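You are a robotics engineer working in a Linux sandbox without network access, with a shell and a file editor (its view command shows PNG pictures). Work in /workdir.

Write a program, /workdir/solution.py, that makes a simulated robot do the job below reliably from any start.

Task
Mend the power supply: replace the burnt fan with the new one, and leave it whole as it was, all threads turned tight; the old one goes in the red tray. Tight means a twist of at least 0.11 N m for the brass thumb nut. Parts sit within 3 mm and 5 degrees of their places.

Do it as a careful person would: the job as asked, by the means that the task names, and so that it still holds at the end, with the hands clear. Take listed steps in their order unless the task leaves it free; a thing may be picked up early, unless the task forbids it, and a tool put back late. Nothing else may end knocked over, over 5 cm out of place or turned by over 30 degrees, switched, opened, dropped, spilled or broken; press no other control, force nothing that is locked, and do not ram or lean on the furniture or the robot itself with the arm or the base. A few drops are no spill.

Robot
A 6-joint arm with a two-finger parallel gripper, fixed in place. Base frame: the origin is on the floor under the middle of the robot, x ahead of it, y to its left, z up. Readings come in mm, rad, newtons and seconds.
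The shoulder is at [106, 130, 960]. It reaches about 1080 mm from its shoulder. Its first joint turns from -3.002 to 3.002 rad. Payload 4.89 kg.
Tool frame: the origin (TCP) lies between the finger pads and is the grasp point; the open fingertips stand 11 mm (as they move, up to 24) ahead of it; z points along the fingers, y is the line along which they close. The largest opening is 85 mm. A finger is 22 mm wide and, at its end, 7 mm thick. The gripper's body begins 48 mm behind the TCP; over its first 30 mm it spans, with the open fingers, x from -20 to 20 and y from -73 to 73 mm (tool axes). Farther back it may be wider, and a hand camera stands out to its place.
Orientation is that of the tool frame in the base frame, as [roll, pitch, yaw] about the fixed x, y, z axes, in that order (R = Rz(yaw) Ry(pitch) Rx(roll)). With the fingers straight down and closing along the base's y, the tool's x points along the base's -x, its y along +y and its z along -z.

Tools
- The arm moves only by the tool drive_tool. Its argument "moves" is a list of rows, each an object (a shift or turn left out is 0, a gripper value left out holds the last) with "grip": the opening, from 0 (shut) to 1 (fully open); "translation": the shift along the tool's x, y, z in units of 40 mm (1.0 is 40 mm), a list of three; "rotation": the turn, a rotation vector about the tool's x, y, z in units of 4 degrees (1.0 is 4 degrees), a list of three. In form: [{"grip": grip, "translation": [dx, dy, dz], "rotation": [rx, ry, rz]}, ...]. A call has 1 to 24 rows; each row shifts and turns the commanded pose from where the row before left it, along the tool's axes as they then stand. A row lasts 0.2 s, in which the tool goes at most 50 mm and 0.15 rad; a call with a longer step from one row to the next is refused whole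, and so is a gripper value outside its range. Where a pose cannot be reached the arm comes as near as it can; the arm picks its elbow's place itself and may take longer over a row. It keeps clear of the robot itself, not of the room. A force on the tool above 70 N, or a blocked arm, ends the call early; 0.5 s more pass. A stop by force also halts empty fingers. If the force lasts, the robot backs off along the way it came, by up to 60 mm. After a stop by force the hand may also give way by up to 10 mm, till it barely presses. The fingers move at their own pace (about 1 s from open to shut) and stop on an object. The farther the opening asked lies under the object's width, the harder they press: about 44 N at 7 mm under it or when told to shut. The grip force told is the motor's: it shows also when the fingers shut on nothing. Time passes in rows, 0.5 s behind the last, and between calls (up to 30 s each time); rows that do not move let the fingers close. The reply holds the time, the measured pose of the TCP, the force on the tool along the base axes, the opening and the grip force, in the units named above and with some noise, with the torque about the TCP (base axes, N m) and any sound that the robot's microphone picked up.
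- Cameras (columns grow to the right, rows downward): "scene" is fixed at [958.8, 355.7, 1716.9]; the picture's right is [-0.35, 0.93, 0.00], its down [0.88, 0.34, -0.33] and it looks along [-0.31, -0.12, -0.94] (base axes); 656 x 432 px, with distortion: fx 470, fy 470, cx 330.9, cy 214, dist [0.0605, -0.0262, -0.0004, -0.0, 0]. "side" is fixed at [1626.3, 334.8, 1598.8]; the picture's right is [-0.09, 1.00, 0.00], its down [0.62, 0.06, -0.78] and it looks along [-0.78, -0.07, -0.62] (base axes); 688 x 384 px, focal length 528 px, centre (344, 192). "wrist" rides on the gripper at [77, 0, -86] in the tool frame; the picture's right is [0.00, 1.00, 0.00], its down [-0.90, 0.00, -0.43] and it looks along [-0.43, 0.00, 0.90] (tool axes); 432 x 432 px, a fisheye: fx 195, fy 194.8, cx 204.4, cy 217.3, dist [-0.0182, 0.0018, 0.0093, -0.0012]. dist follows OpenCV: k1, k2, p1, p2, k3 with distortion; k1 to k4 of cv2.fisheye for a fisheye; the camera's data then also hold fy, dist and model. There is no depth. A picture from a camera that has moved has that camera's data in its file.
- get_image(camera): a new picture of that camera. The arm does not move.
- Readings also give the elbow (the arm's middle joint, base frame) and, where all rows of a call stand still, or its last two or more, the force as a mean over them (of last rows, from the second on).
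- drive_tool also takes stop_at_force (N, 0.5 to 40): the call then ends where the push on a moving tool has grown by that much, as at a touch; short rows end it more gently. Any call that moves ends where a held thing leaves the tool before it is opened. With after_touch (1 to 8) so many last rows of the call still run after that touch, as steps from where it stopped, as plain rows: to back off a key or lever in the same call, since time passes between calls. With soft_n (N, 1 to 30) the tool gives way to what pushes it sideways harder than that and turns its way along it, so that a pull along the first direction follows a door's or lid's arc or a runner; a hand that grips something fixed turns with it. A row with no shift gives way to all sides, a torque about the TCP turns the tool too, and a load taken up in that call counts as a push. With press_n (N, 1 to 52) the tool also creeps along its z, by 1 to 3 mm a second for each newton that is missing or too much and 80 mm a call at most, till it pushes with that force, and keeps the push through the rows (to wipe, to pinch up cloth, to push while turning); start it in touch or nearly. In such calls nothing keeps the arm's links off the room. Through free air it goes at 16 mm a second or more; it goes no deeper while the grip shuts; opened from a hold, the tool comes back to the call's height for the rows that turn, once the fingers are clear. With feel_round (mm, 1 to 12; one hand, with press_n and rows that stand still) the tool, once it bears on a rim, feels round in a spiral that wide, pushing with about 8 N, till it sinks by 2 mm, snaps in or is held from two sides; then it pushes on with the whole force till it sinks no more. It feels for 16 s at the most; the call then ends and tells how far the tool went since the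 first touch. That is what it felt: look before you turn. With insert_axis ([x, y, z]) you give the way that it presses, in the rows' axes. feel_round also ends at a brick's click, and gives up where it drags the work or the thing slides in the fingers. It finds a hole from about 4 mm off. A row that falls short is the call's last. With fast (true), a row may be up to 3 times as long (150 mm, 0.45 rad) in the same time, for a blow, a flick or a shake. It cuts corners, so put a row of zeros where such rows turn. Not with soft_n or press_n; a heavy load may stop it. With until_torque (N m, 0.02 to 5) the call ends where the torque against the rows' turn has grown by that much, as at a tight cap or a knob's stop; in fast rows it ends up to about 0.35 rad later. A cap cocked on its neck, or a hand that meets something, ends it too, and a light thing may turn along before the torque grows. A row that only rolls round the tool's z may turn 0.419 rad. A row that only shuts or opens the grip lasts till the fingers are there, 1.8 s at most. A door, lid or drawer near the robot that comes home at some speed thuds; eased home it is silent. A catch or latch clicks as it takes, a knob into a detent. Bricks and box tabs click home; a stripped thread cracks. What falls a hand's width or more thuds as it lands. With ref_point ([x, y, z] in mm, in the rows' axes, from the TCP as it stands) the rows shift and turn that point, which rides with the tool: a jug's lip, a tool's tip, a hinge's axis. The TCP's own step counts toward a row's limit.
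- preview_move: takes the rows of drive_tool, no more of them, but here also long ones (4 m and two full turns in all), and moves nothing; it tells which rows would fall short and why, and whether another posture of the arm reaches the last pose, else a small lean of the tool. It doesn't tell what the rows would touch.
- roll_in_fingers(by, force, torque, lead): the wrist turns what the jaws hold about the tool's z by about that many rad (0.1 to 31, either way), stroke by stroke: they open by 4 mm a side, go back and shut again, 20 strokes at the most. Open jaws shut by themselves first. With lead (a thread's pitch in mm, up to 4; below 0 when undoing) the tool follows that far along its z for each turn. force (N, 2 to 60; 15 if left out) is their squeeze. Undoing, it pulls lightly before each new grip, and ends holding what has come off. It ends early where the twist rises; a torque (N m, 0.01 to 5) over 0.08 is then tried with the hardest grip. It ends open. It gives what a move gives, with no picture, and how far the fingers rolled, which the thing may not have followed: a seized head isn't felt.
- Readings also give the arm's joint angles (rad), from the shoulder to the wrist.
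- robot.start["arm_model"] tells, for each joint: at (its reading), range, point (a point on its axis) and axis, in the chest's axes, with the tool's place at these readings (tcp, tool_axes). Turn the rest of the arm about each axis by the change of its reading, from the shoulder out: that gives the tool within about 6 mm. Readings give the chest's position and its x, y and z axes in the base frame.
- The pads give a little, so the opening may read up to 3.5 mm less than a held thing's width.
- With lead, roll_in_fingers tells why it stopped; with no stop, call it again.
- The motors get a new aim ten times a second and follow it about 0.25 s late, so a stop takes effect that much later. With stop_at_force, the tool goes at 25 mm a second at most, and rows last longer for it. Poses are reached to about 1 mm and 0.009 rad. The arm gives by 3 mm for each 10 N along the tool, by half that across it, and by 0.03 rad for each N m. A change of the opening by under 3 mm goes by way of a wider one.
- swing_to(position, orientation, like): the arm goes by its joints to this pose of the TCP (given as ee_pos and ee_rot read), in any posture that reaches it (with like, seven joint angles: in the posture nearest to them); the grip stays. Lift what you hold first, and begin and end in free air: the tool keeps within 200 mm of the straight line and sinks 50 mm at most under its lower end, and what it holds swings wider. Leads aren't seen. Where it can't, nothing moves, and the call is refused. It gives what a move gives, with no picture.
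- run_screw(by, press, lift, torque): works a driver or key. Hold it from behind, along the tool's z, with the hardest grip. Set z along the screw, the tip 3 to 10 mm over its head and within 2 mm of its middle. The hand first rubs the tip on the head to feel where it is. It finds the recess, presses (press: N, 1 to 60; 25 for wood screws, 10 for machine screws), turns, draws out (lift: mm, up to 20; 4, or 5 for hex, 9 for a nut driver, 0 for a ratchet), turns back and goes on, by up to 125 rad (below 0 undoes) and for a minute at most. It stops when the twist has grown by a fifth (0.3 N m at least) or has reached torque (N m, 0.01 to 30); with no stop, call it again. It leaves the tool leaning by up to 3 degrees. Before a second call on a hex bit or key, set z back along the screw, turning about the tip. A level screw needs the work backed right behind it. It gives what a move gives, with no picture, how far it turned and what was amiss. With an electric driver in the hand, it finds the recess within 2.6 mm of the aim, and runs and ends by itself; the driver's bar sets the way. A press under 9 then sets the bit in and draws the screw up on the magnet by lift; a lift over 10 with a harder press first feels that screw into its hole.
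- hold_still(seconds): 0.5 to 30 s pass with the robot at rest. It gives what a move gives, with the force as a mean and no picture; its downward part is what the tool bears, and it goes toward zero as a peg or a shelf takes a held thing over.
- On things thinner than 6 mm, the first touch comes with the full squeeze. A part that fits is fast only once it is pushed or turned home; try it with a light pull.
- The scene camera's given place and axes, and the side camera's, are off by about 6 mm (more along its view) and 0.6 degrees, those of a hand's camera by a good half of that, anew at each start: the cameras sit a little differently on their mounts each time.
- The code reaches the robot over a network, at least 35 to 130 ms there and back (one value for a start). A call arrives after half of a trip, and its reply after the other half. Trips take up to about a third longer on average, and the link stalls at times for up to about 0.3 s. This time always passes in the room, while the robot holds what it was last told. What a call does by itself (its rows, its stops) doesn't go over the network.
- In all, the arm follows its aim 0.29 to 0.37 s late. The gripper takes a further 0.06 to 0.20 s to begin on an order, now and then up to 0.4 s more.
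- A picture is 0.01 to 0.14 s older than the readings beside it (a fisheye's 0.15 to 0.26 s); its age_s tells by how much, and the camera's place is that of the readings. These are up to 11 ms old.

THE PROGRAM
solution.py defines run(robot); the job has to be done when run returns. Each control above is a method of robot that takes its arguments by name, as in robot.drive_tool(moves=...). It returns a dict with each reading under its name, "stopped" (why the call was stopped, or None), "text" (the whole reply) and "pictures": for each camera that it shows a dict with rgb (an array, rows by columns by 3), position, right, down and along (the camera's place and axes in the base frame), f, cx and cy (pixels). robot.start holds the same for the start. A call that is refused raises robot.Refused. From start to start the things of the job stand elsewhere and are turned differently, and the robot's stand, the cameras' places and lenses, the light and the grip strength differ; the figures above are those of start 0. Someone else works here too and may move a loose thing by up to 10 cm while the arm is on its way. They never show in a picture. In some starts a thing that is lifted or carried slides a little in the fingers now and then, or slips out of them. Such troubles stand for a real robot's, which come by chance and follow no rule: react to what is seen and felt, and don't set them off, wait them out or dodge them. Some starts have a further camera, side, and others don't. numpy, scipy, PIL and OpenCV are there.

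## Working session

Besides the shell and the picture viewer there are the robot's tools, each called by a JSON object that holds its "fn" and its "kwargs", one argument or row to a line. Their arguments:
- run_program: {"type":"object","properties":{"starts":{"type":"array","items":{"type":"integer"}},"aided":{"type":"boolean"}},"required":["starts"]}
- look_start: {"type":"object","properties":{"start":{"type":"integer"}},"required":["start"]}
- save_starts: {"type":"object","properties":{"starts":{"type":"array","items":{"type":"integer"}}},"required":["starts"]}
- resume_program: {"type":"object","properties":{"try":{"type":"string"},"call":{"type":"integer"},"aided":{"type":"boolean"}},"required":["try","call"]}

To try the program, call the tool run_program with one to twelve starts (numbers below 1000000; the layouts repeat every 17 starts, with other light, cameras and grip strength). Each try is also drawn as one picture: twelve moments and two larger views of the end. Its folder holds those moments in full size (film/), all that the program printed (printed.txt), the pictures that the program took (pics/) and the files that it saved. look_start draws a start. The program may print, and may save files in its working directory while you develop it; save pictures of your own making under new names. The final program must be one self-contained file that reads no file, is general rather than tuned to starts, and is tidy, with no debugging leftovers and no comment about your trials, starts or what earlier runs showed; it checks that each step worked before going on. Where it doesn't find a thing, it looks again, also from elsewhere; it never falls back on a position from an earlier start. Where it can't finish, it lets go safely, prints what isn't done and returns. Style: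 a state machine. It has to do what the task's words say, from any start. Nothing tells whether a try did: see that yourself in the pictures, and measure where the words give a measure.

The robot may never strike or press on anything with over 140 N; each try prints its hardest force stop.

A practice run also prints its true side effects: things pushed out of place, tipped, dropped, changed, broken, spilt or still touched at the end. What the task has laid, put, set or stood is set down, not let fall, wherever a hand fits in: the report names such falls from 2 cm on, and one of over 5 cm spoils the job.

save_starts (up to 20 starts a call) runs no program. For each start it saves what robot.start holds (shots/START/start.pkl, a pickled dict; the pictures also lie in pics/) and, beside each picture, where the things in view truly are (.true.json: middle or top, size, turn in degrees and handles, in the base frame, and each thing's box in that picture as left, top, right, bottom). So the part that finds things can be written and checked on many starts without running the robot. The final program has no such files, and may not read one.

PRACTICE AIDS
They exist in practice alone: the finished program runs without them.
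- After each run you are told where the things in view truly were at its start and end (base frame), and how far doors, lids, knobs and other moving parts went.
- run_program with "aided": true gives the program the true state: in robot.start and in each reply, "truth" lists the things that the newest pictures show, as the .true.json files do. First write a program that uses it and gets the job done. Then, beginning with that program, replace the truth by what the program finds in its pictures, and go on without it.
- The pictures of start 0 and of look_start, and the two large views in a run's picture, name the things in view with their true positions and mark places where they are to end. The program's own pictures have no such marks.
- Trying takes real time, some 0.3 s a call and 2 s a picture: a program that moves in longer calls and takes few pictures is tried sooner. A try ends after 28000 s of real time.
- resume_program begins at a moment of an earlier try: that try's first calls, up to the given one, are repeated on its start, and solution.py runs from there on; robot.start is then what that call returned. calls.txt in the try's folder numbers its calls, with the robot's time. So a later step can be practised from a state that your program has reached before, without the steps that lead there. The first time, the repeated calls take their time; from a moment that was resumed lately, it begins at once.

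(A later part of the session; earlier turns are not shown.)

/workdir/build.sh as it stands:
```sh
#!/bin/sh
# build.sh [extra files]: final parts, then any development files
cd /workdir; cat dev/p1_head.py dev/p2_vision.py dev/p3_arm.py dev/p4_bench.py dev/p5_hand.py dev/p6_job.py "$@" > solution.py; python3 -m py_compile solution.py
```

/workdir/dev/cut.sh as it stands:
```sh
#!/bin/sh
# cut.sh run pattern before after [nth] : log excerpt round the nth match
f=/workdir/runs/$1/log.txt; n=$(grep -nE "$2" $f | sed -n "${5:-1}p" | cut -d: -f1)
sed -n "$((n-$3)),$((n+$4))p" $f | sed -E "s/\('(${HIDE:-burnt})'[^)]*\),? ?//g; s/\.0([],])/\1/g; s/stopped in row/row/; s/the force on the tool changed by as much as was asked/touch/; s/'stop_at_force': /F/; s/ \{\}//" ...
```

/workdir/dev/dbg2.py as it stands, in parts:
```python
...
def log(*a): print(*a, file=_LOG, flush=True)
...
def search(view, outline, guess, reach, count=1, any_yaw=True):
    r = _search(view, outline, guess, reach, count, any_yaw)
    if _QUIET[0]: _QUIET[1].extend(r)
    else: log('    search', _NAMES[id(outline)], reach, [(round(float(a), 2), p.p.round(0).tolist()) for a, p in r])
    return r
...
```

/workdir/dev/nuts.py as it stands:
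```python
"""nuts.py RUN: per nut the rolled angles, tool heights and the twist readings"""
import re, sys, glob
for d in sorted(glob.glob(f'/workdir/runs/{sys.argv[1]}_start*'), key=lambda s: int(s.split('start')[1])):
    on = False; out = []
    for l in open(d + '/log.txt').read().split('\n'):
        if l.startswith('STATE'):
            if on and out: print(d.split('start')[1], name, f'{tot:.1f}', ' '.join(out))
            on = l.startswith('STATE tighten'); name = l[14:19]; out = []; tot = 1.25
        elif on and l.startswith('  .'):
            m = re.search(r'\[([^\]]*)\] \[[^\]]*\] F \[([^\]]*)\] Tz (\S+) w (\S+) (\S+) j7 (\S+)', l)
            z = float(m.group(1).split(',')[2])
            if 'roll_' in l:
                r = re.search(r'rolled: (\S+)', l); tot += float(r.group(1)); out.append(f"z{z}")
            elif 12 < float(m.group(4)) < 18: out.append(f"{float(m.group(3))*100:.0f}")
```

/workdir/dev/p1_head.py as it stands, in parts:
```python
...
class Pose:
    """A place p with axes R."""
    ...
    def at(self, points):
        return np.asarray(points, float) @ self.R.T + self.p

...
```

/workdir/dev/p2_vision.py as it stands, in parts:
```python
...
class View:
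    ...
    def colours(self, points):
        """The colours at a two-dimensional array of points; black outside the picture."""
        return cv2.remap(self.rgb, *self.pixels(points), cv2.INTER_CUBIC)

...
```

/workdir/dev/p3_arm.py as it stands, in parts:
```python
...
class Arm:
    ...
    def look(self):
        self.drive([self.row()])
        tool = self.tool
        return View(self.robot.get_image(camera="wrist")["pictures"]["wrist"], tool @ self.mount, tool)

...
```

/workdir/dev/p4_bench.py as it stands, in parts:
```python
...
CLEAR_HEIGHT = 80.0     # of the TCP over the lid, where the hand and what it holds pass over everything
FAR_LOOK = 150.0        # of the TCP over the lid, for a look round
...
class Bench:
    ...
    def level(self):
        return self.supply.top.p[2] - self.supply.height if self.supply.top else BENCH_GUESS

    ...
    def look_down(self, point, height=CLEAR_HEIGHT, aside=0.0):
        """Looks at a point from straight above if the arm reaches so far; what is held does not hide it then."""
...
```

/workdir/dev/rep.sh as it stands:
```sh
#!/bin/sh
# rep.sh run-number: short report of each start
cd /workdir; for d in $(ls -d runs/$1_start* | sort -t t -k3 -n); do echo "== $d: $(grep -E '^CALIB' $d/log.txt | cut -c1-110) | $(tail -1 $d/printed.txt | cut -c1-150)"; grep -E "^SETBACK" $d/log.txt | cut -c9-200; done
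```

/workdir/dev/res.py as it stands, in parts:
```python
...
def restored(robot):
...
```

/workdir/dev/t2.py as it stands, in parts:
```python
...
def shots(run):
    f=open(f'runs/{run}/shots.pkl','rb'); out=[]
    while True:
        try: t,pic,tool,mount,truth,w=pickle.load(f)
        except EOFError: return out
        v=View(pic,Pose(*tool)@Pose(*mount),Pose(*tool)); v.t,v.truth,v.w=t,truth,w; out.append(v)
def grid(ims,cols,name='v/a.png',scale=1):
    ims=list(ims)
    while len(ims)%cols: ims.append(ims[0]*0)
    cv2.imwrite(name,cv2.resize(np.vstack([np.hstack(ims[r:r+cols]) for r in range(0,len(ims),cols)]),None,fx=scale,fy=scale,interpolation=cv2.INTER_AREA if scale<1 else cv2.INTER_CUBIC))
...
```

{"fn": "run_program", "kwargs": {
  "starts": [17,18,21,22,23,24,26,27,28,32,33,36]
}}

```text
start 17: the program ran to its end; ended at 1203 s after 414 calls; force stops 0; side effects: none; picture: runs/018_start17/film.png
truly, at the start (base frame, mm): power supply module middle [740.0, 479.0, 791.0], turned -21.0 degrees; new fan middle [584.0, 534.0, 760.0], turned -41.0 degrees; blue fan guard middle [779.0, 464.0, 822.0], turned -21.0 degrees; brass thumb nut middle [753.0, 452.0, 832.0], turned -21.0 degrees; brass thumb nut middle [805.0, 475.0, 832.0], turned -21.0 degrees; burnt fan middle [779.0, 464.0, 808.0], turned -21.0 degrees; red tray top [881.0, 386.0, 754.0], turned -50.0 degrees
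truly, at the end (base frame, mm): power supply module middle [739.0, 478.0, 791.0], turned -22.0 degrees; new fan middle [778.0, 462.0, 808.0], turned -112.0 degrees; blue fan guard middle [779.0, 462.0, 822.0], turned -22.0 degrees; brass thumb nut middle [752.0, 451.0, 832.0], turned 118.0 degrees; brass thumb nut middle [804.0, 473.0, 832.0], turned 121.0 degrees; burnt fan middle [881.0, 375.0, 764.0], turned 40.0 degrees; red tray top [883.0, 384.0, 754.0], turned -50.0 degrees; red tray middle [883.0, 384.0, 761.0], turned -50.0 degrees; soldering station plug middle [1068.0, 523.0, 792.0], turned -45.0 degrees; iron cord middle [893.0, 650.0, 755.0]; soldering station cord middle [1040.0, 599.0, 765.0]; solder reel middle [823.0, 713.0, 761.0], turned 45.0 degrees; soldering iron middle [794.0, 787.0, 789.0], turned 45.0 degrees; station power switch middle [1049.0, 747.0, 809.0], turned to -12.0 degrees (shut -12.0, open 12.0); brass wool tip cleaner middle [897.0, 786.0, 763.0], turned -45.0 degrees; iron stand middle [802.0, 795.0, 779.0], turned -45.0 degrees
truly, parts that move: station power switch turns from -12 (shut) to 12 (open) degrees: -12 at the start, -12 to -12 on the way, -12 at the end; top grey drawer unit drawer slides from 0 (shut) to 455 (open) mm: 0 at the start, 0 to 0 on the way, 0 at the end; temperature dial turns from -125 (shut) to 125 (open) degrees: -125 at the start, -125 to -125 on the way, -125 at the end
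Done; the nuts bore 0.19 and 0.20 N m.

start 18: the program ran to its end; ended at 1235 s after 410 calls; force stops 0; side effects: none; picture: runs/018_start18/film.png
truly, at the start (base frame, mm): power supply module middle [717.0, 519.0, 791.0], turned -48.0 degrees; new fan middle [497.0, 603.0, 760.0], turned -44.0 degrees; blue fan guard middle [745.0, 488.0, 822.0], turned -48.0 degrees; brass thumb nut middle [717.0, 490.0, 832.0], turned -48.0 degrees; brass thumb nut middle [773.0, 487.0, 832.0], turned -48.0 degrees; burnt fan middle [745.0, 488.0, 808.0], turned -48.0 degrees; red tray top [855.0, 419.0, 754.0], turned -29.0 degrees
truly, at the end (base frame, mm): power supply module middle [716.0, 518.0, 791.0], turned -48.0 degrees; new fan middle [744.0, 486.0, 808.0], turned -138.0 degrees; blue fan guard middle [744.0, 486.0, 822.0], turned -48.0 degrees; brass thumb nut middle [716.0, 488.0, 832.0], turned 100.0 degrees; brass thumb nut middle [772.0, 485.0, 832.0], turned 92.0 degrees; burnt fan middle [854.0, 417.0, 764.0], turned 61.0 degrees; red tray top [855.0, 419.0, 754.0], turned -29.0 degrees; red tray middle [855.0, 419.0, 761.0], turned -29.0 degrees; soldering station plug middle [997.0, 523.0, 792.0], turned -45.0 degrees; iron cord middle [822.0, 650.0, 755.0]; soldering station cord middle [969.0, 599.0, 765.0]; solder reel middle [752.0, 713.0, 761.0], turned 45.0 degrees; soldering iron middle [723.0, 787.0, 789.0], turned 45.0 degrees; station power switch middle [979.0, 747.0, 809.0], turned to -12.0 degrees (shut -12.0, open 12.0); brass wool tip cleaner middle [826.0, 786.0, 763.0], turned -45.0 degrees; temperature dial middle [953.0, 768.0, 774.0], turned to -125.0 degrees (shut -125.0, open 125.0)
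truly, parts that move: station power switch turns from -12 (shut) to 12 (open) degrees: -12 at the start, -12 to -12 on the way, -12 at the end; temperature dial turns from -125 (shut) to 125 (open) degrees: -125 at the start, -125 to -125 on the way, -125 at the end
Done; the nuts bore 0.18 and 0.17 N m.

start 21: the program ran to its end; ended at 1252 s after 404 calls; force stops 0; side effects: none; picture: runs/018_start21/film.png
truly, at the start (base frame, mm): power supply module middle [673.0, 532.0, 791.0], turned -28.0 degrees; new fan middle [496.0, 723.0, 760.0], turned 47.0 degrees; blue fan guard middle [711.0, 512.0, 822.0], turned -28.0 degrees; brass thumb nut middle [683.0, 504.0, 832.0], turned -28.0 degrees; brass thumb nut middle [738.0, 520.0, 832.0], turned -28.0 degrees; burnt fan middle [711.0, 512.0, 808.0], turned -28.0 degrees; red tray top [783.0, 399.0, 754.0], turned -45.0 degrees
truly, at the end (base frame, mm): power supply module middle [674.0, 532.0, 791.0], turned -28.0 degrees; new fan middle [711.0, 513.0, 808.0], turned -27.0 degrees; blue fan guard middle [711.0, 513.0, 822.0], turned -28.0 degrees; brass thumb nut middle [684.0, 504.0, 832.0], turned 116.0 degrees; brass thumb nut middle [738.0, 521.0, 832.0], turned 119.0 degrees; burnt fan middle [783.0, 398.0, 764.0], turned 45.0 degrees; red tray top [784.0, 399.0, 754.0], turned -45.0 degrees; red tray middle [784.0, 399.0, 761.0], turned -45.0 degrees; soldering station plug middle [962.0, 559.0, 792.0], turned -45.0 degrees; iron cord middle [786.0, 685.0, 755.0]; soldering station cord middle [933.0, 634.0, 765.0]; solder reel middle [717.0, 748.0, 761.0], turned 45.0 degrees; station power switch middle [943.0, 782.0, 809.0], turned to -12.0 degrees (shut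 -12.0, open 12.0); soldering iron middle [688.0, 822.0, 789.0], turned 45.0 degrees; brass wool tip cleaner middle [791.0, 822.0, 763.0], turned -45.0 degrees; temperature dial middle [917.0, 803.0, 774.0], turned to -125.0 degrees (shut -125.0, open 125.0)
truly, parts that move: station power switch turns from -12 (shut) to 12 (open) degrees: -12 at the start, -12 to -12 on the way, -12 at the end; temperature dial turns from -125 (shut) to 125 (open) degrees: -125 at the start, -125 to -125 on the way, -125 at the end; top grey drawer unit drawer slides from 0 (shut) to 455 (open) mm: 0 at the start, 0 to 0 on the way, 0 at the end
Done; the nuts bore 0.18 and 0.18 N m.

start 22: the program ran to its end; ended at 1178 s after 381 calls; force stops 0; side effects: none; picture: runs/018_start22/film.png
truly, at the start (base frame, mm): power supply module middle [577.0, 544.0, 791.0], turned -49.0 degrees; new fan middle [524.0, 698.0, 760.0], turned 86.0 degrees; blue fan guard middle [604.0, 512.0, 822.0], turned -49.0 degrees; brass thumb nut middle [576.0, 515.0, 832.0], turned -49.0 degrees; brass thumb nut middle [633.0, 510.0, 832.0], turned -49.0 degrees; burnt fan middle [604.0, 512.0, 808.0], turned -49.0 degrees; red tray top [784.0, 457.0, 754.0], turned -47.0 degrees
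truly, at the end (base frame, mm): power supply module middle [578.0, 543.0, 791.0], turned -51.0 degrees; new fan middle [604.0, 510.0, 808.0], turned -51.0 degrees; blue fan guard middle [604.0, 510.0, 822.0], turned -51.0 degrees; brass thumb nut middle [576.0, 513.0, 832.0], turned 89.0 degrees; brass thumb nut middle [632.0, 508.0, 832.0], turned 91.0 degrees; burnt fan middle [783.0, 457.0, 764.0], turned 43.0 degrees; red tray top [784.0, 457.0, 754.0], turned -47.0 degrees; red tray middle [784.0, 457.0, 761.0], turned -47.0 degrees; soldering station plug middle [926.0, 594.0, 792.0], turned -45.0 degrees; iron cord middle [751.0, 721.0, 755.0]; solder reel middle [681.0, 784.0, 761.0], turned 45.0 degrees; soldering station cord middle [898.0, 670.0, 765.0]; soldering iron middle [652.0, 858.0, 789.0], turned 45.0 degrees
truly, parts that move: top grey drawer unit drawer slides from 0 (shut) to 455 (open) mm: 0 at the start, 0 to 0 on the way, 0 at the end; station power switch turns from -12 (shut) to 12 (open) degrees: -12 at the start, -12 to -12 on the way, -12 at the end; temperature dial turns from -125 (shut) to 125 (open) degrees: -125 at the start, -125 to -125 on the way, -125 at the end
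Done; the nuts bore 0.17 and 0.18 N m.

start 23: the program ran to its end; ended at 1263 s after 429 calls; force stops 0; side effects: none; picture: runs/018_start23/film.png
truly, at the start (base frame, mm): power supply module middle [908.0, -87.0, 791.0], turned -128.0 degrees; new fan middle [939.0, 168.0, 760.0], turned 42.0 degrees; blue fan guard middle [882.0, -120.0, 822.0], turned -128.0 degrees; brass thumb nut middle [878.0, -92.0, 832.0], turned -128.0 degrees; brass thumb nut middle [885.0, -148.0, 832.0], turned -128.0 degrees; burnt fan middle [882.0, -120.0, 808.0], turned -128.0 degrees; red tray top [939.0, -278.0, 754.0], turned -87.0 degrees
truly, at the end (base frame, mm): power supply module middle [906.0, -87.0, 791.0], turned -128.0 degrees; new fan middle [880.0, -120.0, 808.0], turned -128.0 degrees; blue fan guard middle [880.0, -121.0, 822.0], turned -128.0 degrees; brass thumb nut middle [877.0, -92.0, 832.0], turned 14.0 degrees; brass thumb nut middle [884.0, -148.0, 832.0], turned 14.0 degrees; burnt fan middle [931.0, -274.0, 764.0], turned 3.0 degrees; red tray top [939.0, -278.0, 754.0], turned -87.0 degrees; red tray middle [939.0, -278.0, 761.0], turned -87.0 degrees; iron cord middle [1140.0, -72.0, 755.0]; soldering station plug middle [1175.0, -285.0, 792.0], turned -90.0 degrees; solder reel middle [1136.0, 22.0, 761.0], turned 0.0 degrees; soldering station cord middle [1208.0, -212.0, 765.0]; soldering iron middle [1168.0, 95.0, 789.0], turned 0.0 degrees
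truly, parts that move: station power switch turns from -12 (shut) to 12 (open) degrees: -12 at the start, -12 to -12 on the way, -12 at the end; top grey drawer unit drawer slides from 0 (shut) to 455 (open) mm: 0 at the start, 0 to 0 on the way, 0 at the end; temperature dial turns from -125 (shut) to 125 (open) degrees: -125 at the start, -125 to -125 on the way, -125 at the end
FIT: the part slipped out of the fingers
FIT: the part slipped out of the fingers
Done; the nuts bore 0.18 and 0.17 N m.

start 24: the program ran to its end; ended at 1269 s after 435 calls; force stops 0; side effects: none; picture: runs/018_start24/film.png
truly, at the start (base frame, mm): power supply module middle [592.0, 570.0, 791.0], turned -55.0 degrees; new fan middle [527.0, 734.0, 760.0], turned -108.0 degrees; blue fan guard middle [616.0, 536.0, 822.0], turned -55.0 degrees; brass thumb nut middle [588.0, 541.0, 832.0], turned -55.0 degrees; brass thumb nut middle [644.0, 531.0, 832.0], turned -55.0 degrees; burnt fan middle [616.0, 536.0, 808.0], turned -55.0 degrees; red tray top [759.0, 459.0, 754.0], turned -29.0 degrees
truly, at the end (base frame, mm): power supply module middle [591.0, 567.0, 791.0], turned -57.0 degrees; new fan middle [613.0, 532.0, 808.0], turned 124.0 degrees; blue fan guard middle [614.0, 532.0, 822.0], turned -56.0 degrees; brass thumb nut middle [586.0, 538.0, 832.0], turned -91.0 degrees; brass thumb nut middle [642.0, 526.0, 832.0], turned 83.0 degrees; burnt fan middle [758.0, 458.0, 764.0], turned 61.0 degrees; red tray top [759.0, 459.0, 754.0], turned -29.0 degrees; red tray middle [759.0, 459.0, 761.0], turned -29.0 degrees; iron cord middle [751.0, 721.0, 755.0]; soldering station plug middle [926.0, 594.0, 792.0], turned -45.0 degrees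; solder reel middle [681.0, 784.0, 761.0], turned 45.0 degrees; soldering station cord middle [898.0, 670.0, 765.0]; soldering iron middle [652.0, 858.0, 789.0], turned 45.0 degrees; iron stand middle [660.0, 866.0, 779.0], turned -45.0 degrees; brass wool tip cleaner middle [755.0, 857.0, 763.0], turned -45.0 degrees
truly, parts that move: station power switch turns from -12 (shut) to 12 (open) degrees: -12 at the start, -12 to -12 on the way, -12 at the end; top grey drawer unit drawer slides from 0 (shut) to 455 (open) mm: 0 at the start, 0 to 0 on the way, 0 at the end; temperature dial turns from -125 (shut) to 125 (open) degrees: -125 at the start, -125 to -125 on the way, -125 at the end
Done; the nuts bore 0.18 and 0.18 N m.

start 26: the program ran to its end; ended at 1174 s after 389 calls; force stops 0; side effects: none; picture: runs/018_start26/film.png
truly, at the start (base frame, mm): power supply module middle [543.0, 513.0, 791.0], turned -31.0 degrees; new fan middle [452.0, 759.0, 760.0], turned -32.0 degrees; blue fan guard middle [579.0, 491.0, 822.0], turned -31.0 degrees; brass thumb nut middle [552.0, 484.0, 832.0], turned -31.0 degrees; brass thumb nut middle [607.0, 498.0, 832.0], turned -31.0 degrees; burnt fan middle [579.0, 491.0, 808.0], turned -31.0 degrees; red tray top [723.0, 441.0, 754.0], turned -55.0 degrees
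truly, at the end (base frame, mm): power supply module middle [543.0, 512.0, 791.0], turned -32.0 degrees; new fan middle [578.0, 490.0, 808.0], turned -121.0 degrees; blue fan guard middle [578.0, 491.0, 822.0], turned -32.0 degrees; brass thumb nut middle [551.0, 484.0, 832.0], turned 111.0 degrees; brass thumb nut middle [606.0, 497.0, 832.0], turned 112.0 degrees; burnt fan middle [722.0, 440.0, 764.0], turned 34.0 degrees; red tray top [723.0, 441.0, 754.0], turned -55.0 degrees; red tray middle [723.0, 441.0, 761.0], turned -55.0 degrees; soldering station plug middle [891.0, 559.0, 792.0], turned -45.0 degrees; iron cord middle [716.0, 685.0, 755.0]; soldering station cord middle [863.0, 634.0, 765.0]; solder reel middle [646.0, 748.0, 761.0], turned 45.0 degrees; soldering iron middle [617.0, 822.0, 789.0], turned 45.0 degrees; iron stand middle [625.0, 830.0, 779.0], turned -45.0 degrees; brass wool tip cleaner middle [720.0, 822.0, 763.0], turned -45.0 degrees; station power switch middle [873.0, 782.0, 809.0], turned to -12.0 degrees (shut -12.0, open 12.0)
truly, parts that move: station power switch turns from -12 (shut) to 12 (open) degrees: -12 at the start, -12 to -12 on the way, -12 at the end; top grey drawer unit drawer slides from 0 (shut) to 455 (open) mm: 0 at the start, 0 to 0 on the way, 0 at the end; temperature dial turns from -125 (shut) to 125 (open) degrees: -125 at the start, -125 to -125 on the way, -125 at the end
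Done; the nuts bore 0.17 and 0.18 N m.

start 27: the program ran to its end; ended at 1153 s after 395 calls; force stops 0; side effects: none; picture: runs/018_start27/film.png
truly, at the start (base frame, mm): power supply module middle [689.0, 575.0, 791.0], turned -49.0 degrees; new fan middle [536.0, 686.0, 760.0], turned -27.0 degrees; blue fan guard middle [717.0, 544.0, 822.0], turned -49.0 degrees; brass thumb nut middle [688.0, 546.0, 832.0], turned -49.0 degrees; brass thumb nut middle [745.0, 542.0, 832.0], turned -49.0 degrees; burnt fan middle [717.0, 544.0, 808.0], turned -49.0 degrees; red tray top [788.0, 420.0, 754.0], turned -48.0 degrees; red tray middle [788.0, 420.0, 761.0], turned -48.0 degrees
truly, at the end (base frame, mm): power supply module middle [690.0, 575.0, 791.0], turned -49.0 degrees; new fan middle [718.0, 543.0, 808.0], turned -139.0 degrees; blue fan guard middle [718.0, 543.0, 822.0], turned -49.0 degrees; brass thumb nut middle [689.0, 545.0, 832.0], turned 81.0 degrees; brass thumb nut middle [746.0, 541.0, 832.0], turned 80.0 degrees; burnt fan middle [787.0, 418.0, 764.0], turned 42.0 degrees; red tray top [788.0, 420.0, 754.0], turned -48.0 degrees; red tray middle [788.0, 420.0, 761.0], turned -48.0 degrees; soldering station plug middle [997.0, 594.0, 792.0], turned -45.0 degrees; iron cord middle [822.0, 720.0, 755.0]; soldering station cord middle [969.0, 669.0, 765.0]; solder reel middle [752.0, 783.0, 761.0], turned 45.0 degrees; soldering iron middle [723.0, 857.0, 789.0], turned 45.0 degrees; station power switch middle [979.0, 817.0, 809.0], turned to -12.0 degrees (shut -12.0, open 12.0); brass wool tip cleaner middle [826.0, 857.0, 763.0], turned -45.0 degrees; iron stand middle [731.0, 865.0, 779.0], turned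 -45.0 degrees
truly, parts that move: station power switch turns from -12 (shut) to 12 (open) degrees: -12 at the start, -12 to -12 on the way, -12 at the end; top grey drawer unit drawer slides from 0 (shut) to 455 (open) mm: 0 at the start, 0 to 0 on the way, 0 at the end; temperature dial turns from -125 (shut) to 125 (open) degrees: -125 at the start, -125 to -125 on the way, -125 at the end
Done; the nuts bore 0.17 and 0.18 N m.

start 28: the program ran to its end; ended at 1172 s after 421 calls; force stops 0; side effects: none; picture: runs/018_start28/film.png
truly, at the start (base frame, mm): power supply module middle [568.0, 531.0, 791.0], turned -22.0 degrees; new fan middle [422.0, 669.0, 760.0], turned -20.0 degrees; blue fan guard middle [607.0, 515.0, 822.0], turned -22.0 degrees; brass thumb nut middle [581.0, 504.0, 832.0], turned -22.0 degrees; brass thumb nut middle [633.0, 527.0, 832.0], turned -22.0 degrees; burnt fan middle [607.0, 515.0, 808.0], turned -22.0 degrees; red tray top [694.0, 385.0, 754.0], turned -55.0 degrees; red tray middle [694.0, 385.0, 761.0], turned -55.0 degrees
truly, at the end (base frame, mm): power supply module middle [569.0, 531.0, 791.0], turned -21.0 degrees; new fan middle [609.0, 516.0, 808.0], turned -111.0 degrees; blue fan guard middle [609.0, 516.0, 822.0], turned -21.0 degrees; brass thumb nut middle [583.0, 505.0, 832.0], turned 119.0 degrees; brass thumb nut middle [634.0, 527.0, 832.0], turned 105.0 degrees; burnt fan middle [692.0, 385.0, 764.0], turned 35.0 degrees; red tray top [694.0, 385.0, 754.0], turned -55.0 degrees; red tray middle [694.0, 385.0, 761.0], turned -55.0 degrees; soldering station plug middle [891.0, 559.0, 792.0], turned -45.0 degrees; iron cord middle [716.0, 685.0, 755.0];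 soldering station cord middle [863.0, 634.0, 765.0]; solder reel middle [646.0, 748.0, 761.0], turned 45.0 degrees; soldering iron middle [617.0, 822.0, 789.0], turned 45.0 degrees; station power switch middle [873.0, 782.0, 809.0], turned to -12.0 degrees (shut -12.0, open 12.0); brass wool tip cleaner middle [720.0, 822.0, 763.0], turned -45.0 degrees; iron stand middle [625.0, 830.0, 779.0], turned -45.0 degrees
truly, parts that move: station power switch turns from -12 (shut) to 12 (open) degrees: -12 at the start, -12 to -12 on the way, -12 at the end; top grey drawer unit drawer slides from 0 (shut) to 455 (open) mm: 0 at the start, 0 to 0 on the way, 0 at the end; temperature dial turns from -125 (shut) to 125 (open) degrees: -125 at the start, -125 to -125 on the way, -125 at the end
Done; the nuts bore 0.19 and 0.17 N m.

start 32: the program ran to its end; ended at 823 s after 289 calls; force stops 0; side effects: none; picture: runs/018_start32/film.png
truly, at the start (base frame, mm): power supply module middle [572.0, 597.0, 791.0], turned -6.0 degrees; new fan middle [431.0, 795.0, 760.0], turned 61.0 degrees; blue fan guard middle [614.0, 593.0, 822.0], turned -6.0 degrees; brass thumb nut middle [592.0, 575.0, 832.0], turned -6.0 degrees; brass thumb nut middle [636.0, 611.0, 832.0], turned -6.0 degrees; burnt fan middle [614.0, 593.0, 808.0], turned -6.0 degrees; red tray top [722.0, 488.0, 754.0], turned -41.0 degrees
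truly, at the end (base frame, mm): power supply module middle [572.0, 597.0, 791.0], turned -6.0 degrees; new fan middle [614.0, 593.0, 808.0], turned -6.0 degrees; blue fan guard middle [812.0, 607.0, 761.0], turned 44.0 degrees; brass thumb nut middle [568.0, 576.0, 804.0], turned 173.0 degrees; brass thumb nut middle [572.0, 619.0, 804.0], turned 174.0 degrees; burnt fan middle [722.0, 488.0, 764.0], turned 49.0 degrees; red tray top [722.0, 488.0, 754.0], turned -41.0 degrees; soldering station plug middle [891.0, 629.0, 792.0], turned -45.0 degrees; soldering station cord middle [863.0, 705.0, 765.0]; red tray middle [722.0, 488.0, 761.0], turned -41.0 degrees; iron cord middle [716.0, 756.0, 755.0]; station power switch middle [873.0, 853.0, 809.0], turned to -12.0 degrees (shut -12.0, open 12.0); temperature dial middle [847.0, 874.0, 774.0], turned to -125.0 degrees (shut -125.0, open 125.0); solder reel middle [646.0, 819.0, 761.0], turned 45.0 degrees; brass wool tip cleaner middle [720.0, 892.0, 763.0], turned -45.0 degrees; soldering station middle [902.0, 930.0, 794.0], turned -45.0 degrees
truly, parts that move: station power switch turns from -12 (shut) to 12 (open) degrees: -12 at the start, -12 to -12 on the way, -12 at the end; top grey drawer unit drawer slides from 0 (shut) to 455 (open) mm: 0 at the start, 0 to 0 on the way, 0 at the end; temperature dial turns from -125 (shut) to 125 (open) degrees: -125 at the start, -125 to -125 on the way, -125 at the end
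FIT: the part slipped out of the fingers
FIT: the fingers have no room at the fan guard
FIT: the fingers have no room at the fan guard
FIT: the fingers have no room at the fan guard
FIT: the fingers have no room at the fan guard
FIT: the fingers have no room at the fan guard
FIT: the fingers have no room at the fan guard
FIT: the fingers have no room at the fan guard
FIT: the fingers have no room at the fan guard
FIT: the fingers have no room at the fan guard
Not done: the fan guard is not fitted; the outer thumb nut is not fitted; the inner thumb nut is not fitted; the outer thumb nut is not known to be tight; the inner thumb nut is not known to be tight.

start 33: the program ran to its end; ended at 1203 s after 375 calls; force stops 0; side effects: none; picture: runs/018_start33/film.png
truly, at the start (base frame, mm): power supply module middle [703.0, 510.0, 791.0], turned -13.0 degrees; new fan middle [655.0, 669.0, 760.0], turned -16.0 degrees; blue fan guard middle [744.0, 500.0, 822.0], turned -13.0 degrees; brass thumb nut middle [720.0, 485.0, 832.0], turned -13.0 degrees; brass thumb nut middle [768.0, 515.0, 832.0], turned -13.0 degrees; burnt fan middle [744.0, 500.0, 808.0], turned -13.0 degrees; red tray top [892.0, 438.0, 754.0], turned -39.0 degrees
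truly, at the end (base frame, mm): power supply module middle [703.0, 509.0, 791.0], turned -14.0 degrees; new fan middle [743.0, 500.0, 808.0], turned -104.0 degrees; blue fan guard middle [743.0, 500.0, 822.0], turned -14.0 degrees; brass thumb nut middle [719.0, 485.0, 832.0], turned 128.0 degrees; brass thumb nut middle [768.0, 514.0, 832.0], turned 127.0 degrees; burnt fan middle [892.0, 436.0, 764.0], turned 51.0 degrees; red tray top [892.0, 437.0, 754.0], turned -39.0 degrees; red tray middle [892.0, 437.0, 761.0], turned -39.0 degrees; soldering station plug middle [1032.0, 559.0, 792.0], turned -45.0 degrees; iron cord middle [857.0, 685.0, 755.0]; soldering station cord middle [1004.0, 634.0, 765.0]; solder reel middle [787.0, 748.0, 761.0], turned 45.0 degrees; soldering iron middle [758.0, 822.0, 789.0], turned 45.0 degrees; station power switch middle [1014.0, 782.0, 809.0], turned to -12.0 degrees (shut -12.0, open 12.0); brass wool tip cleaner middle [861.0, 822.0, 763.0], turned -45.0 degrees; iron stand middle [767.0, 830.0, 779.0], turned -45.0 degrees
truly, parts that move: station power switch turns from -12 (shut) to 12 (open) degrees: -12 at the start, -12 to -12 on the way, -12 at the end; top grey drawer unit drawer slides from 0 (shut) to 455 (open) mm: 0 at the start, 0 to 0 on the way, 0 at the end; temperature dial turns from -125 (shut) to 125 (open) degrees: -125 at the start, -125 to -125 on the way, -125 at the end
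Done; the nuts bore 0.19 and 0.19 N m.

start 36: the program ran to its end; ended at 1207 s after 394 calls; force stops 0; side effects: none; picture: runs/018_start36/film.png
truly, at the start (base frame, mm): power supply module middle [659.0, 522.0, 791.0], turned -44.0 degrees; new fan middle [565.0, 644.0, 760.0], turned -134.0 degrees; blue fan guard middle [689.0, 493.0, 822.0], turned -44.0 degrees; brass thumb nut middle [660.0, 493.0, 832.0], turned -44.0 degrees; brass thumb nut middle [717.0, 494.0, 832.0], turned -44.0 degrees; burnt fan middle [689.0, 493.0, 808.0], turned -44.0 degrees; red tray top [722.0, 349.0, 754.0], turned -41.0 degrees
truly, at the end (base frame, mm): power supply module middle [660.0, 522.0, 791.0], turned -44.0 degrees; new fan middle [690.0, 493.0, 808.0], turned 136.0 degrees; blue fan guard middle [690.0, 492.0, 822.0], turned -45.0 degrees; brass thumb nut middle [661.0, 492.0, 832.0], turned 99.0 degrees; brass thumb nut middle [718.0, 493.0, 832.0], turned 104.0 degrees; burnt fan middle [721.0, 347.0, 764.0], turned 49.0 degrees; red tray top [722.0, 349.0, 754.0], turned -41.0 degrees; red tray middle [722.0, 349.0, 761.0], turned -41.0 degrees; soldering station plug middle [926.0, 524.0, 792.0], turned -45.0 degrees; iron cord middle [751.0, 650.0, 755.0]; soldering station cord middle [898.0, 599.0, 765.0]; solder reel middle [681.0, 713.0, 761.0], turned 45.0 degrees; station power switch middle [908.0, 747.0, 809.0], turned to -12.0 degrees (shut -12.0, open 12.0); soldering iron middle [652.0, 787.0, 789.0], turned 45.0 degrees; brass wool tip cleaner middle [755.0, 787.0, 763.0], turned -45.0 degrees; temperature dial middle [882.0, 768.0, 774.0], turned to -125.0 degrees (shut -125.0, open 125.0)
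truly, parts that move: station power switch turns from -12 (shut) to 12 (open) degrees: -12 at the start, -12 to -12 on the way, -12 at the end; temperature dial turns from -125 (shut) to 125 (open) degrees: -125 at the start, -125 to -125 on the way, -125 at the end; top grey drawer unit drawer slides from 0 (shut) to 455 (open) mm: 0 at the start, 0 to 0 on the way, 0 at the end
Done; the nuts bore 0.17 and 0.19 N m.
```

```bash
cd /workdir; python3 dev/nuts.py 018 | cut -c1-150; sh dev/rep.sh 018 | grep -v "no room" | cut -c1-200; W=200 sh dev/cut.sh 018_start32 "SETBACK" 16 30 | grep -v search
```

```text
17 outer 37.6 z856.3 z853.5 z854.5 2 8 18 10 20 18 19 5
17 inner 37.6 z857.8 z854.2 z853.9 0 1 13 15 10 15 22 24 9
18 outer 37.7 z857.6 z855.5 z855.0 5 7 18 15 16 19 20 9
18 inner 37.5 z859.9 z856.2 z854.1 3 9 16 15 21 8
21 outer 37.8 z858.3 z854.8 z854.3 3 5 22 16 17 5
21 inner 37.8 z859.1 z855.4 z852.7 3 5 9 9 16 15 19 21 8
22 outer 37.5 z858.8 z855.4 z854.3 5 3 15 22 12 15 17 20 9
22 inner 37.8 z855.6 z855.7 z854.4 3 3 15 18 14 13 15 17 22 9
23 outer 37.8 z855.4 z854.6 z854.3 4 7 13 16 16 15 22 7
23 inner 37.8 z859.4 z854.8 z855.0 0 -1 14 9 10 8 14 13 20 19 8
24 outer 37.8 z859.3 z855.2 z854.7 1 1 15 16 13 14 14 14 12 8 10 8 1 9 15 15 20 20 8
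24 inner 37.8 z858.5 z855.0 z853.2 3 3 9 12 14 19 17 18 7
26 outer 37.9 z856.1 z854.9 z853.4 5 8 16 17 14 20 7
26 inner 37.7 z855.9 z855.4 z854.4 5 1 16 17 16 20 9
27 outer 38.0 z856.6 z854.2 z854.5 3 5 14 21 14 16 7
27 inner 38.0 z860.8 z855.7 z854.1 4 -3 9 16 15 18 17 20 7
28 outer 37.9 z857.4 z855.2 z853.7 1 6 9 14 12 15 16 25 9
28 inner 37.5 z858.9 z854.4 z854.0 -2 0 10 12 12 17 15 15 19 14 12 11 7 0 7 9 14 17 21 11
33 outer 37.7 z856.7 z854.1 z854.5 3 8 14 15 14 21 21 9
33 inner 37.7 z857.0 z854.1 z854.5 -1 9 14 16 14 20 23 11
36 outer 37.7 z858.8 z855.9 z853.5 0 3 10 13 21 17 7
36 inner 37.7 z859.4 z855.3 z853.3 2 5 17 14 17 19 22 6
== runs/018_start17: CALIB 6 [-0.84 -1.95 -1.08] [0.19 0.01 0.41] [778.8  463.88 825.15] 0.254 | Done; the nuts bore 0.19 and 0.20 N m.
== runs/018_start18: CALIB 6 [ 0.72  2.92 -5.19] [-0.04  0.07  0.  ] [744.85 488.37 826.44] 0.251 | Done; the nuts bore 0.18 and 0.17 N m.
== runs/018_start21: CALIB 6 [-0.92  2.54 -2.41] [ 0.03  0.01 -0.06] [710.4  511.97 825.3 ] 0.25 | Done; the nuts bore 0.18 and 0.18 N m.
== runs/018_start22: CALIB 6 [-3.44  4.4  -3.1 ] [-0.09  0.09  0.  ] [604.25 512.54 825.56] 0.267 | Done; the nuts bore 0.17 and 0.18 N m.
== runs/018_start23: CALIB 6 [ 0.74 -1.58 -5.8 ] [ 0.05  0.3  -0.05] [ 881.7  -119.58  825.52] 0.292 | Done; the nuts bore 0.18 and 0.17 N m.
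fit new fan 599.9 Slipped('the part slipped out of the fingers') ['fit', 'take', 'lift', 'rise', 'shift', 'drive', '_logged', 'call']
fit new fan 633.2 Slipped('the part slipped out of the fingers') ['fit', 'locate_stack', 'locate_seat', 'look_down', 'travel', 'move', 'drive', '_logged', 'call']
== runs/018_start24: CALIB 6 [0.8  2.23 0.63] [ 0.09 -0.    0.33] [616.17 535.7  825.84] 0.253 | Done; the nuts bore 0.18 and 0.18 N m.
== runs/018_start26: CALIB 6 [ 0.7   1.83 -0.58] [0.16 0.18 0.06] [579.33 491.16 825.16] 0.271 | Done; the nuts bore 0.17 and 0.18 N m.
== runs/018_start27: CALIB 6 [-5.11  4.57  1.86] [-0.02 -0.12  0.22] [716.55 543.67 826.  ] 0.239 | Done; the nuts bore 0.17 and 0.18 N m.
== runs/018_start28: CALIB 6 [ 0.76 -0.07 -3.66] [-0.16  0.04 -0.02] [606.69 515.37 825.02] 0.249 | Done; the nuts bore 0.19 and 0.17 N m.
== runs/018_start32: CALIB 6 [1.02 3.11 3.8 ] [ 0.17  0.24 -0.5 ] [614.07 593.09 825.66] 0.284 | Not done: the fan guard is not fitted; the outer thumb nut is not fitted; the inner thumb nut is not fi
fit fan guard 678.2 Slipped('the part slipped out of the fingers') ['fit', 'locate_stack', 'locate_seat', 'look_down', 'travel', 'move', 'drive', '_logged', 'call']
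== runs/018_start33: CALIB 6 [ 3.39  0.68 -2.2 ] [-0.13  0.14 -0.07] [743.65 500.12 825.56] 0.257 | Done; the nuts bore 0.19 and 0.19 N m.
== runs/018_start36: CALIB 6 [-1.7   0.64  1.46] [ 0.05  0.22 -0.29] [688.58 493.19 825.75] 0.257 | Done; the nuts bore 0.17 and 0.19 N m.
  . 661.0 drive 4 [606.6, 595.3, 879] [3.14, 0.002, 3.037] F [-0.7, 0, -0.5] Tz -0.03 w 58.5 0.1 j7 0.766  
  . 662.0 drive 1 [606.8, 595.1, 878.9] [3.14, 0, 3.035] F [0, 0.2, 0.6] Tz 0.0 w 58.5 0.0 j7 0.766  
  # shot 33 []
    fit GUARD_FACE [0, 1, 5] [533.69 601.45 805.66] -6.4 tilt 0.0 share 0.75 tool [73.37 -1.58 73.23]
    match GUARD_FACE 30 [(0.88, [534, 601, 806]), (-1, [501, 574, 806])] OK tint 1.64
  . 663.8 drive 1 [606.7, 595.3, 878.9] [-3.135, 0.004, 3.037] F [0.7, -0.2, 0.1] Tz 0.03 w 61.5 0.1 j7 0.77  
  . 665.2 drive 3 [530.9, 601.5, 878.9] [3.142, -0.004, 3.026] F [0.1, -0.6, 1.1] Tz 0.03 w 61.5 0.0 j7 0.843  
  . 668.4 drive 12 {F8.0} [534.9, 601.6, 822.5] [3.14, 0.002, 3.027] F [0, -0.6, 0.2] Tz 0.01 w 61.5 0.0 j7 0.841  
  . 669.3 drive 1 [534, 601.5, 820.5] [-3.142, -0.005, 3.035] F [0, -0.5, 0.3] Tz 0.02 w 61.5 0.1 j7 0.833  
  . 671.6 drive 1 [533.9, 601.6, 820.8] [3.142, -0.003, 3.033] F [-0.1, 0.5, 0] Tz -0.01 w 50.1 46.1 j7 0.834  
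  . 674.8 drive 12 {F8.0} [534.1, 601.9, 876.7] [3.142, -0.003, 3.033] F [0, -0.9, -0.1] Tz -0.03 w 50.1 45.8 j7 0.834  
  . 675.7 drive 1 [534.1, 601.9, 876.8] [3.142, -0.003, 3.033] F [-0.6, -0.2, 0.5] Tz 0.0 w 50.1 45.3 j7 0.834  
  # shot 34 []
    fit GUARD_FACE [0, 1, 2, 4, 5] [534.4  602.05 862.12] 173.8 tilt 0.3 share 0.6 tool [-0.33  0.19 14.68]
    match GUARD_FACE 12 [(0.64, [534, 602, 863]), (0.63, [533, 602, 864])] OK tint 1.58
  . 678.2 drive 7 [682.9, 583.8, 877] [3.139, 0, 3.035] F [0.2, -0.6, 0.4] Tz 0.01 w 3.9 1.5 j7 0.702 row 7: the held thing left the tool 
SETBACK fit fan guard 678.2 Slipped('the part slipped out of the fingers') ['fit', 'locate_stack', 'locate_seat', 'look_down', 'travel', 'move', 'drive', '_logged', 'call']
STATE recover fan guard 678.2
  . 679.6 drive 1 [682.8, 583.8, 876.8] [3.139, 0, 3.035] F [0.1, 0.4, -0.2] Tz 0.01 w 26.8 0.0 j7 0.702  
STATE choose fan guard 679.6
STATE fit fan guard 679.6
  . 681.8 drive 7 [682.2, 584.5, 947] [-3.136, 0, -2.389] F [1, -0.3, 1] Tz 0.03 w 26.8 0.2 j7 -0.154  
  . 682.7 drive 1 [682.2, 584.5, 947.3] [-3.136, 0, -2.391] F [0.7, 0, -0.4] Tz 0.03 w 26.8 0.0 j7 -0.152  
  # shot 35 []
  . 690.3 drive 24 [100.6, 570.4, 1084] [3.14, -0.002, -3.112] F [0.4, 0.2, -0.3] Tz 0.0 w 26.8 0.0 j7 1.232  
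  . 691.3 drive 1 [75.5, 569.7, 1089.5] [3.14, -0.002, -3.138] F [-0.1, 0.4, 0.5] Tz 0.0 w 26.8 0.0 j7 1.302  
  . 712.6 drive 24 [649.4, 599.9, 975.3] [3.14, 0.266, -2.622] F [0, -0.6, -0.2] Tz -0.02 w 26.8 0.0 j7 0.119  
  . 714.8 drive 7 [816.2, 607.5, 945.1] [3.14, 0.344, -2.47] F [-1.1, 0, -0.1] Tz -0.01 w 26.8 0.0 j7 -0.14  
  . 715.7 drive 1 [815.8, 607.2, 944.7] [3.14, 0.345, -2.47] F [-0.8, -0.3, 0.2] Tz -0.02 w 26.8 0.1 j7 -0.138  
  # shot 36 []
  . 718.6 drive 1 [814, 606.9, 944.6] [-3.14, 0.352, -2.459] F [0.5, -0.3, 0.6] Tz 0.0 w 26.8 0.1 j7 -0.147  
  . 722.2 drive 14 {F8.0} [812.9, 608, 877] [3.142, 0.307, -2.459] F [0.5, 0.9, 0.2] Tz -0.04 w 26.8 0.0 j7 -0.147  
  . 723.2 drive 1 [813.1, 607.7, 877.4] [3.142, 0.307, -2.459] F [0, 0.6, -0.7] Tz -0.03 w 26.8 0.0 j7 -0.147  
  # shot 37 []
    match GUARD_FACE 30 [(0.41, [813, 608, 758]), (-1, [856, 605, 758])] NONE tint 2.96
```

View /workdir/runs/018_start32/film.png

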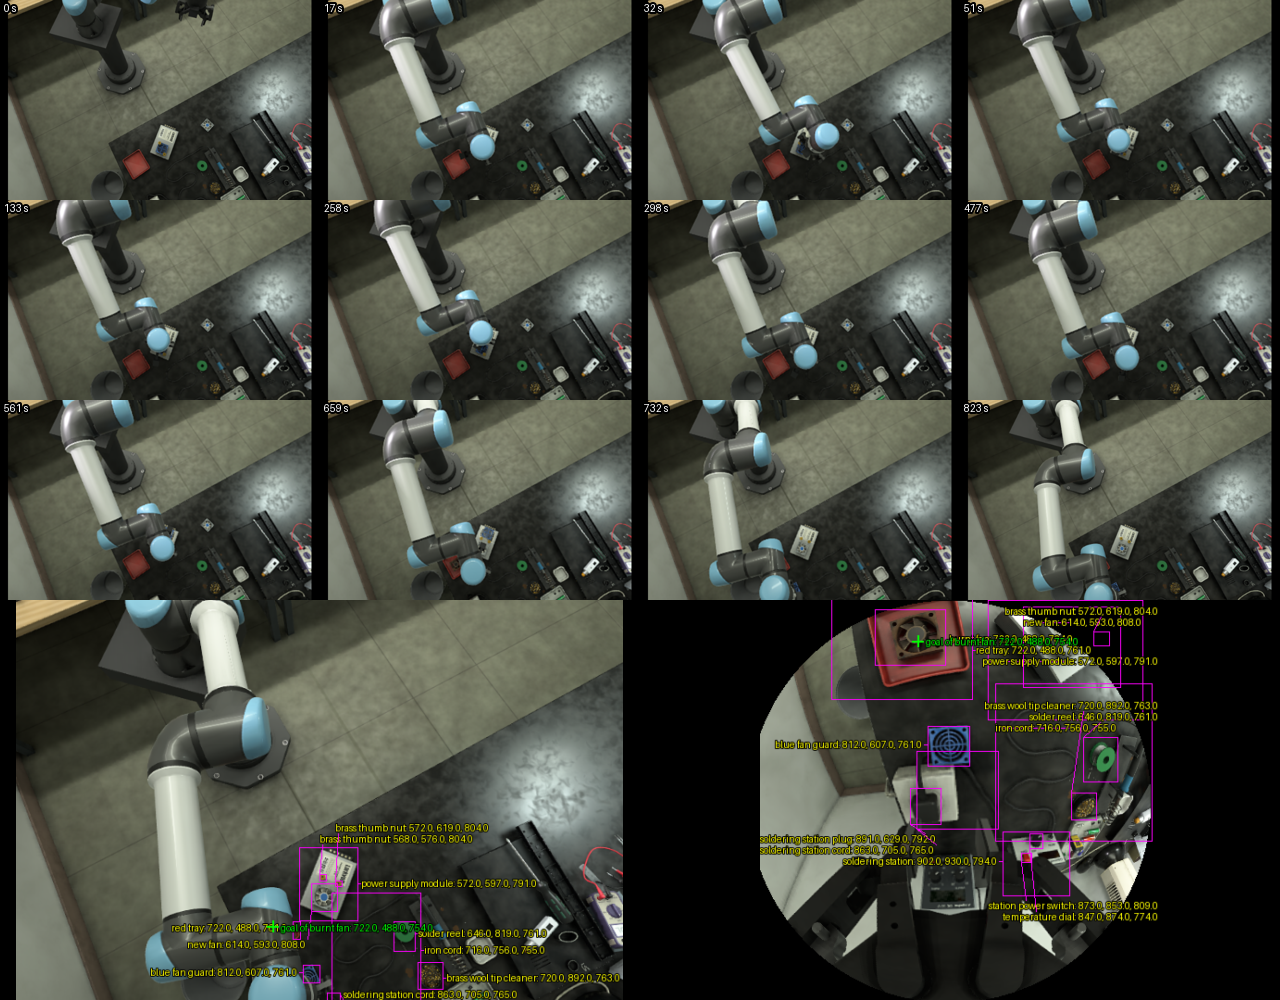

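```bash
cd /workdir; grep -nE " (675\.7|678\.2|679\.6) " runs/018_start32/calls.txt; grep -E "match|fit " runs/018_start32/log.txt | sed -n '/813, *608\|813.0, 608/,$p' | head -8 | cut -c1-170
for f in runs/01[48]_start*/log.txt; do grep -hE "match (GUARD|NEW_FAN|OLD_FAN)_FACE 12 " $f; done | awk '{print $2, $(NF-2)}' | sort | uniq -c
python3 - <<'EOF'
import re,glob,numpy as np
sc={}
for f in glob.glob('/workdir/runs/01[48]_start*/log.txt'):
    L=open(f).read().split('\n')
    for i,l in enumerate(L):
        m=re.search(r'match (\w+) (\d+) \[\(([-\d.]+)',l)
        if m and 'OK' in l:
            sh=re.search(r'share ([\d.]+)',L[i-1])
            sc.setdefault((m.group(1),m.group(2)),[]).append((float(m.group(3)),float(sh.group(1))))
for k,v in sorted(sc.items()):
    v=np.array(v); print(k,len(v),'score',np.percentile(v[:,0],[0,5,50]).round(2),'share',np.percentile(v[:,1],[0,5,50]).round(2))
EOF
python3 dev/mkres.py 018_start32 679.7 > dev/res.py
cat > dev/e10.py <<'EOF'
def run(robot):
    job = restored(robot); arm, bench = job.arm, job.bench
    arm.look()
    t = [t for t in arm.truth if 'guard' in t['name']]
    p = np.array([812., 607, 761])
    for h in (FAR_LOOK, CLEAR_HEIGHT):
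        for aside in (0.0, 1.2, -1.2):
            bench.look_down(p, h, aside); log([t for t in arm.truth if 'guard' in t['name']])
EOF
./build.sh dev/dbg2.py dev/res.py dev/e10.py
```

```text
213:213 675.7 s drive_tool
215:215 678.2 s drive_tool
216:216 679.6 s drive_tool
    match GUARD_FACE 30 [(0.41, [813.0, 608.0, 758.0]), (-1.0, [856.0, 605.0, 758.0])] NONE tint 2.96
    fit GUARD_FACE [0, 1, 5] [812.08 607.76 757.66] 133.2 tilt 0.0 share 0.27 tool [ 12.76  34.95 114.03]
    match GUARD_FACE 30 [(0.48, [813.0, 608.0, 758.0]), (-1.0, [856.0, 606.0, 758.0])] NONE tint 2.29
    fit GUARD_FACE [0, 1, 5] [812.39 608.71 757.66] 137.5 tilt 0.0 share 0.32 tool [ 11.22  33.92 113.56]
    match GUARD_FACE 30 [(0.52, [812.0, 608.0, 758.0]), (-1.0, [855.0, 609.0, 758.0])] OK tint 2.49
SETBACK fit fan guard 779.5 Setback('the fingers have no room at the fan guard') ['fit', 'take', 'grasp', 'plan_grasp']
STATE fit fan guard 780.9
    match GUARD_FACE 30 [(0.42, [812.0, 607.0, 758.0]), (-1.0, [855.0, 611.0, 758.0])] NONE tint 2.79
     99 GUARD_FACE OK
     97 NEW_FAN_FACE OK
     48 OLD_FAN_FACE OK
('GUARD_FACE', '12') 99 score [0.43 0.51 0.64] share [0.49 0.52 0.64]
('GUARD_FACE', '20') 144 score [0.51 0.58 0.66] share [0.54 0.57 0.65]
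('GUARD_FACE', '30') 57 score [0.43 0.46 0.87] share [0.32 0.41 0.76]
('GUARD_FACE', '40') 262 score [0.61 0.63 0.73] share [0.61 0.66 0.76]
('LID_EDGE', '30') 24 score [0.89 0.92 0.95] share [0.85 0.86 0.9 ]
('NEW_FAN_FACE', '12') 97 score [0.59 0.87 0.9 ] share [0.8  0.94 0.98]
('NEW_FAN_FACE', '30') 35 score [0.86 0.87 0.91] share [0.65 0.76 0.83]
('NEW_FAN_FACE', '40') 48 score [0.61 0.67 0.73] share [0.64 0.69 0.85]
('NUT_FACE', '0') 174 score [0.56 0.59 0.69] share [0.39 0.45 0.63]
('NUT_FACE', '30') 92 score [0.89 0.9  0.91] share [0.61 0.69 0.8 ]
('OLD_FAN_FACE', '12') 48 score [0.51 0.54 0.59] share [0.56 0.57 0.64]
('OLD_FAN_FACE', '25') 45 score [0.68 0.71 0.78] share [0.47 0.5  0.61]
('OLD_FAN_FACE', '40') 48 score [0.61 0.64 0.67] share [0.61 0.66 0.76]
('TRAY_RIM', '110') 24 score [0.71 0.71 0.75] share [0.49 0.5  0.7 ]
('TRAY_RIM', '30') 69 score [0.86 0.87 0.93] share [0.83 0.89 1.  ]
('VENT_FACE', '40') 40 score [0.85 0.87 0.92] share [0.71 0.74 0.8 ]679.6 fan guard None ['new fan']
```

{"fn": "resume_program", "kwargs": {
  "try": "018_start32",
  "call": 216,
  "aided": true
}}

```text
start 32: the program ran to its end; ended at 704 s after 22 calls; force stops 0; side effects: none; picture: runs/019_start32/film.png
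truly, at the start (base frame, mm): power supply module middle [572.0, 597.0, 791.0], turned -6.0 degrees; new fan middle [431.0, 795.0, 760.0], turned 61.0 degrees; blue fan guard middle [614.0, 593.0, 822.0], turned -6.0 degrees; brass thumb nut middle [592.0, 575.0, 832.0], turned -6.0 degrees; brass thumb nut middle [636.0, 611.0, 832.0], turned -6.0 degrees; burnt fan middle [614.0, 593.0, 808.0], turned -6.0 degrees; red tray top [722.0, 488.0, 754.0], turned -41.0 degrees
truly, at the end (base frame, mm): power supply module middle [572.0, 597.0, 791.0], turned -6.0 degrees; new fan middle [614.0, 593.0, 808.0], turned -6.0 degrees; blue fan guard middle [812.0, 607.0, 761.0], turned 44.0 degrees; brass thumb nut middle [568.0, 576.0, 804.0], turned 173.0 degrees; brass thumb nut middle [572.0, 619.0, 804.0], turned 174.0 degrees; burnt fan middle [722.0, 488.0, 764.0], turned 49.0 degrees; red tray top [722.0, 488.0, 754.0], turned -41.0 degrees; soldering station plug middle [891.0, 629.0, 792.0], turned -45.0 degrees; soldering station cord middle [863.0, 705.0, 765.0]; red tray middle [722.0, 488.0, 761.0], turned -41.0 degrees; iron cord middle [716.0, 756.0, 755.0]; station power switch middle [873.0, 853.0, 809.0], turned to -12.0 degrees (shut -12.0, open 12.0); temperature dial middle [847.0, 874.0, 774.0], turned to -125.0 degrees (shut -125.0, open 125.0); solder reel middle [646.0, 819.0, 761.0], turned 45.0 degrees; brass wool tip cleaner middle [720.0, 892.0, 763.0], turned -45.0 degrees; soldering station middle [902.0, 930.0, 794.0], turned -45.0 degrees
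truly, parts that move: station power switch turns from -12 (shut) to 12 (open) degrees: -12 at the start, -12 to -12 on the way, -12 at the end; top grey drawer unit drawer slides from 0 (shut) to 455 (open) mm: 0 at the start, 0 to 0 on the way, 0 at the end; temperature dial turns from -125 (shut) to 125 (open) degrees: -125 at the start, -125 to -125 on the way, -125 at the end
```

```bash
cd /workdir
grep -E "^\[\{" runs/019_start32/log.txt | head -1 | cut -c1-300
cat > /tmp/a.py <<'EOF'
exec(open('dev/t2.py').read())
S=shots('019_start32'); ims=[]
for v in S[1:]:
    p=Pose.level([812,607,763],np.radians(44))
    u=np.arange(-80,80,0.4); X,Y=np.meshgrid(u,-u)
    im=v.colours(p.at(np.dstack([X,Y,0*X])))[:,:,::-1]
    ims.append(np.clip(255*(np.clip(im,0,None)/np.percentile(im,99.5))**0.7,0,255).astype(np.uint8).copy())
grid(ims,3)
EOF
python3 /tmp/a.py
```

```text
[{'name': 'blue fan guard', 'centre': [812.0, 607.0, 761.0], 'size': [50.0, 50.0, 8.0], 'yaw': 44.0, 'tilt': 166, 'foot_top_z': [750.0, 773.0]}]
```

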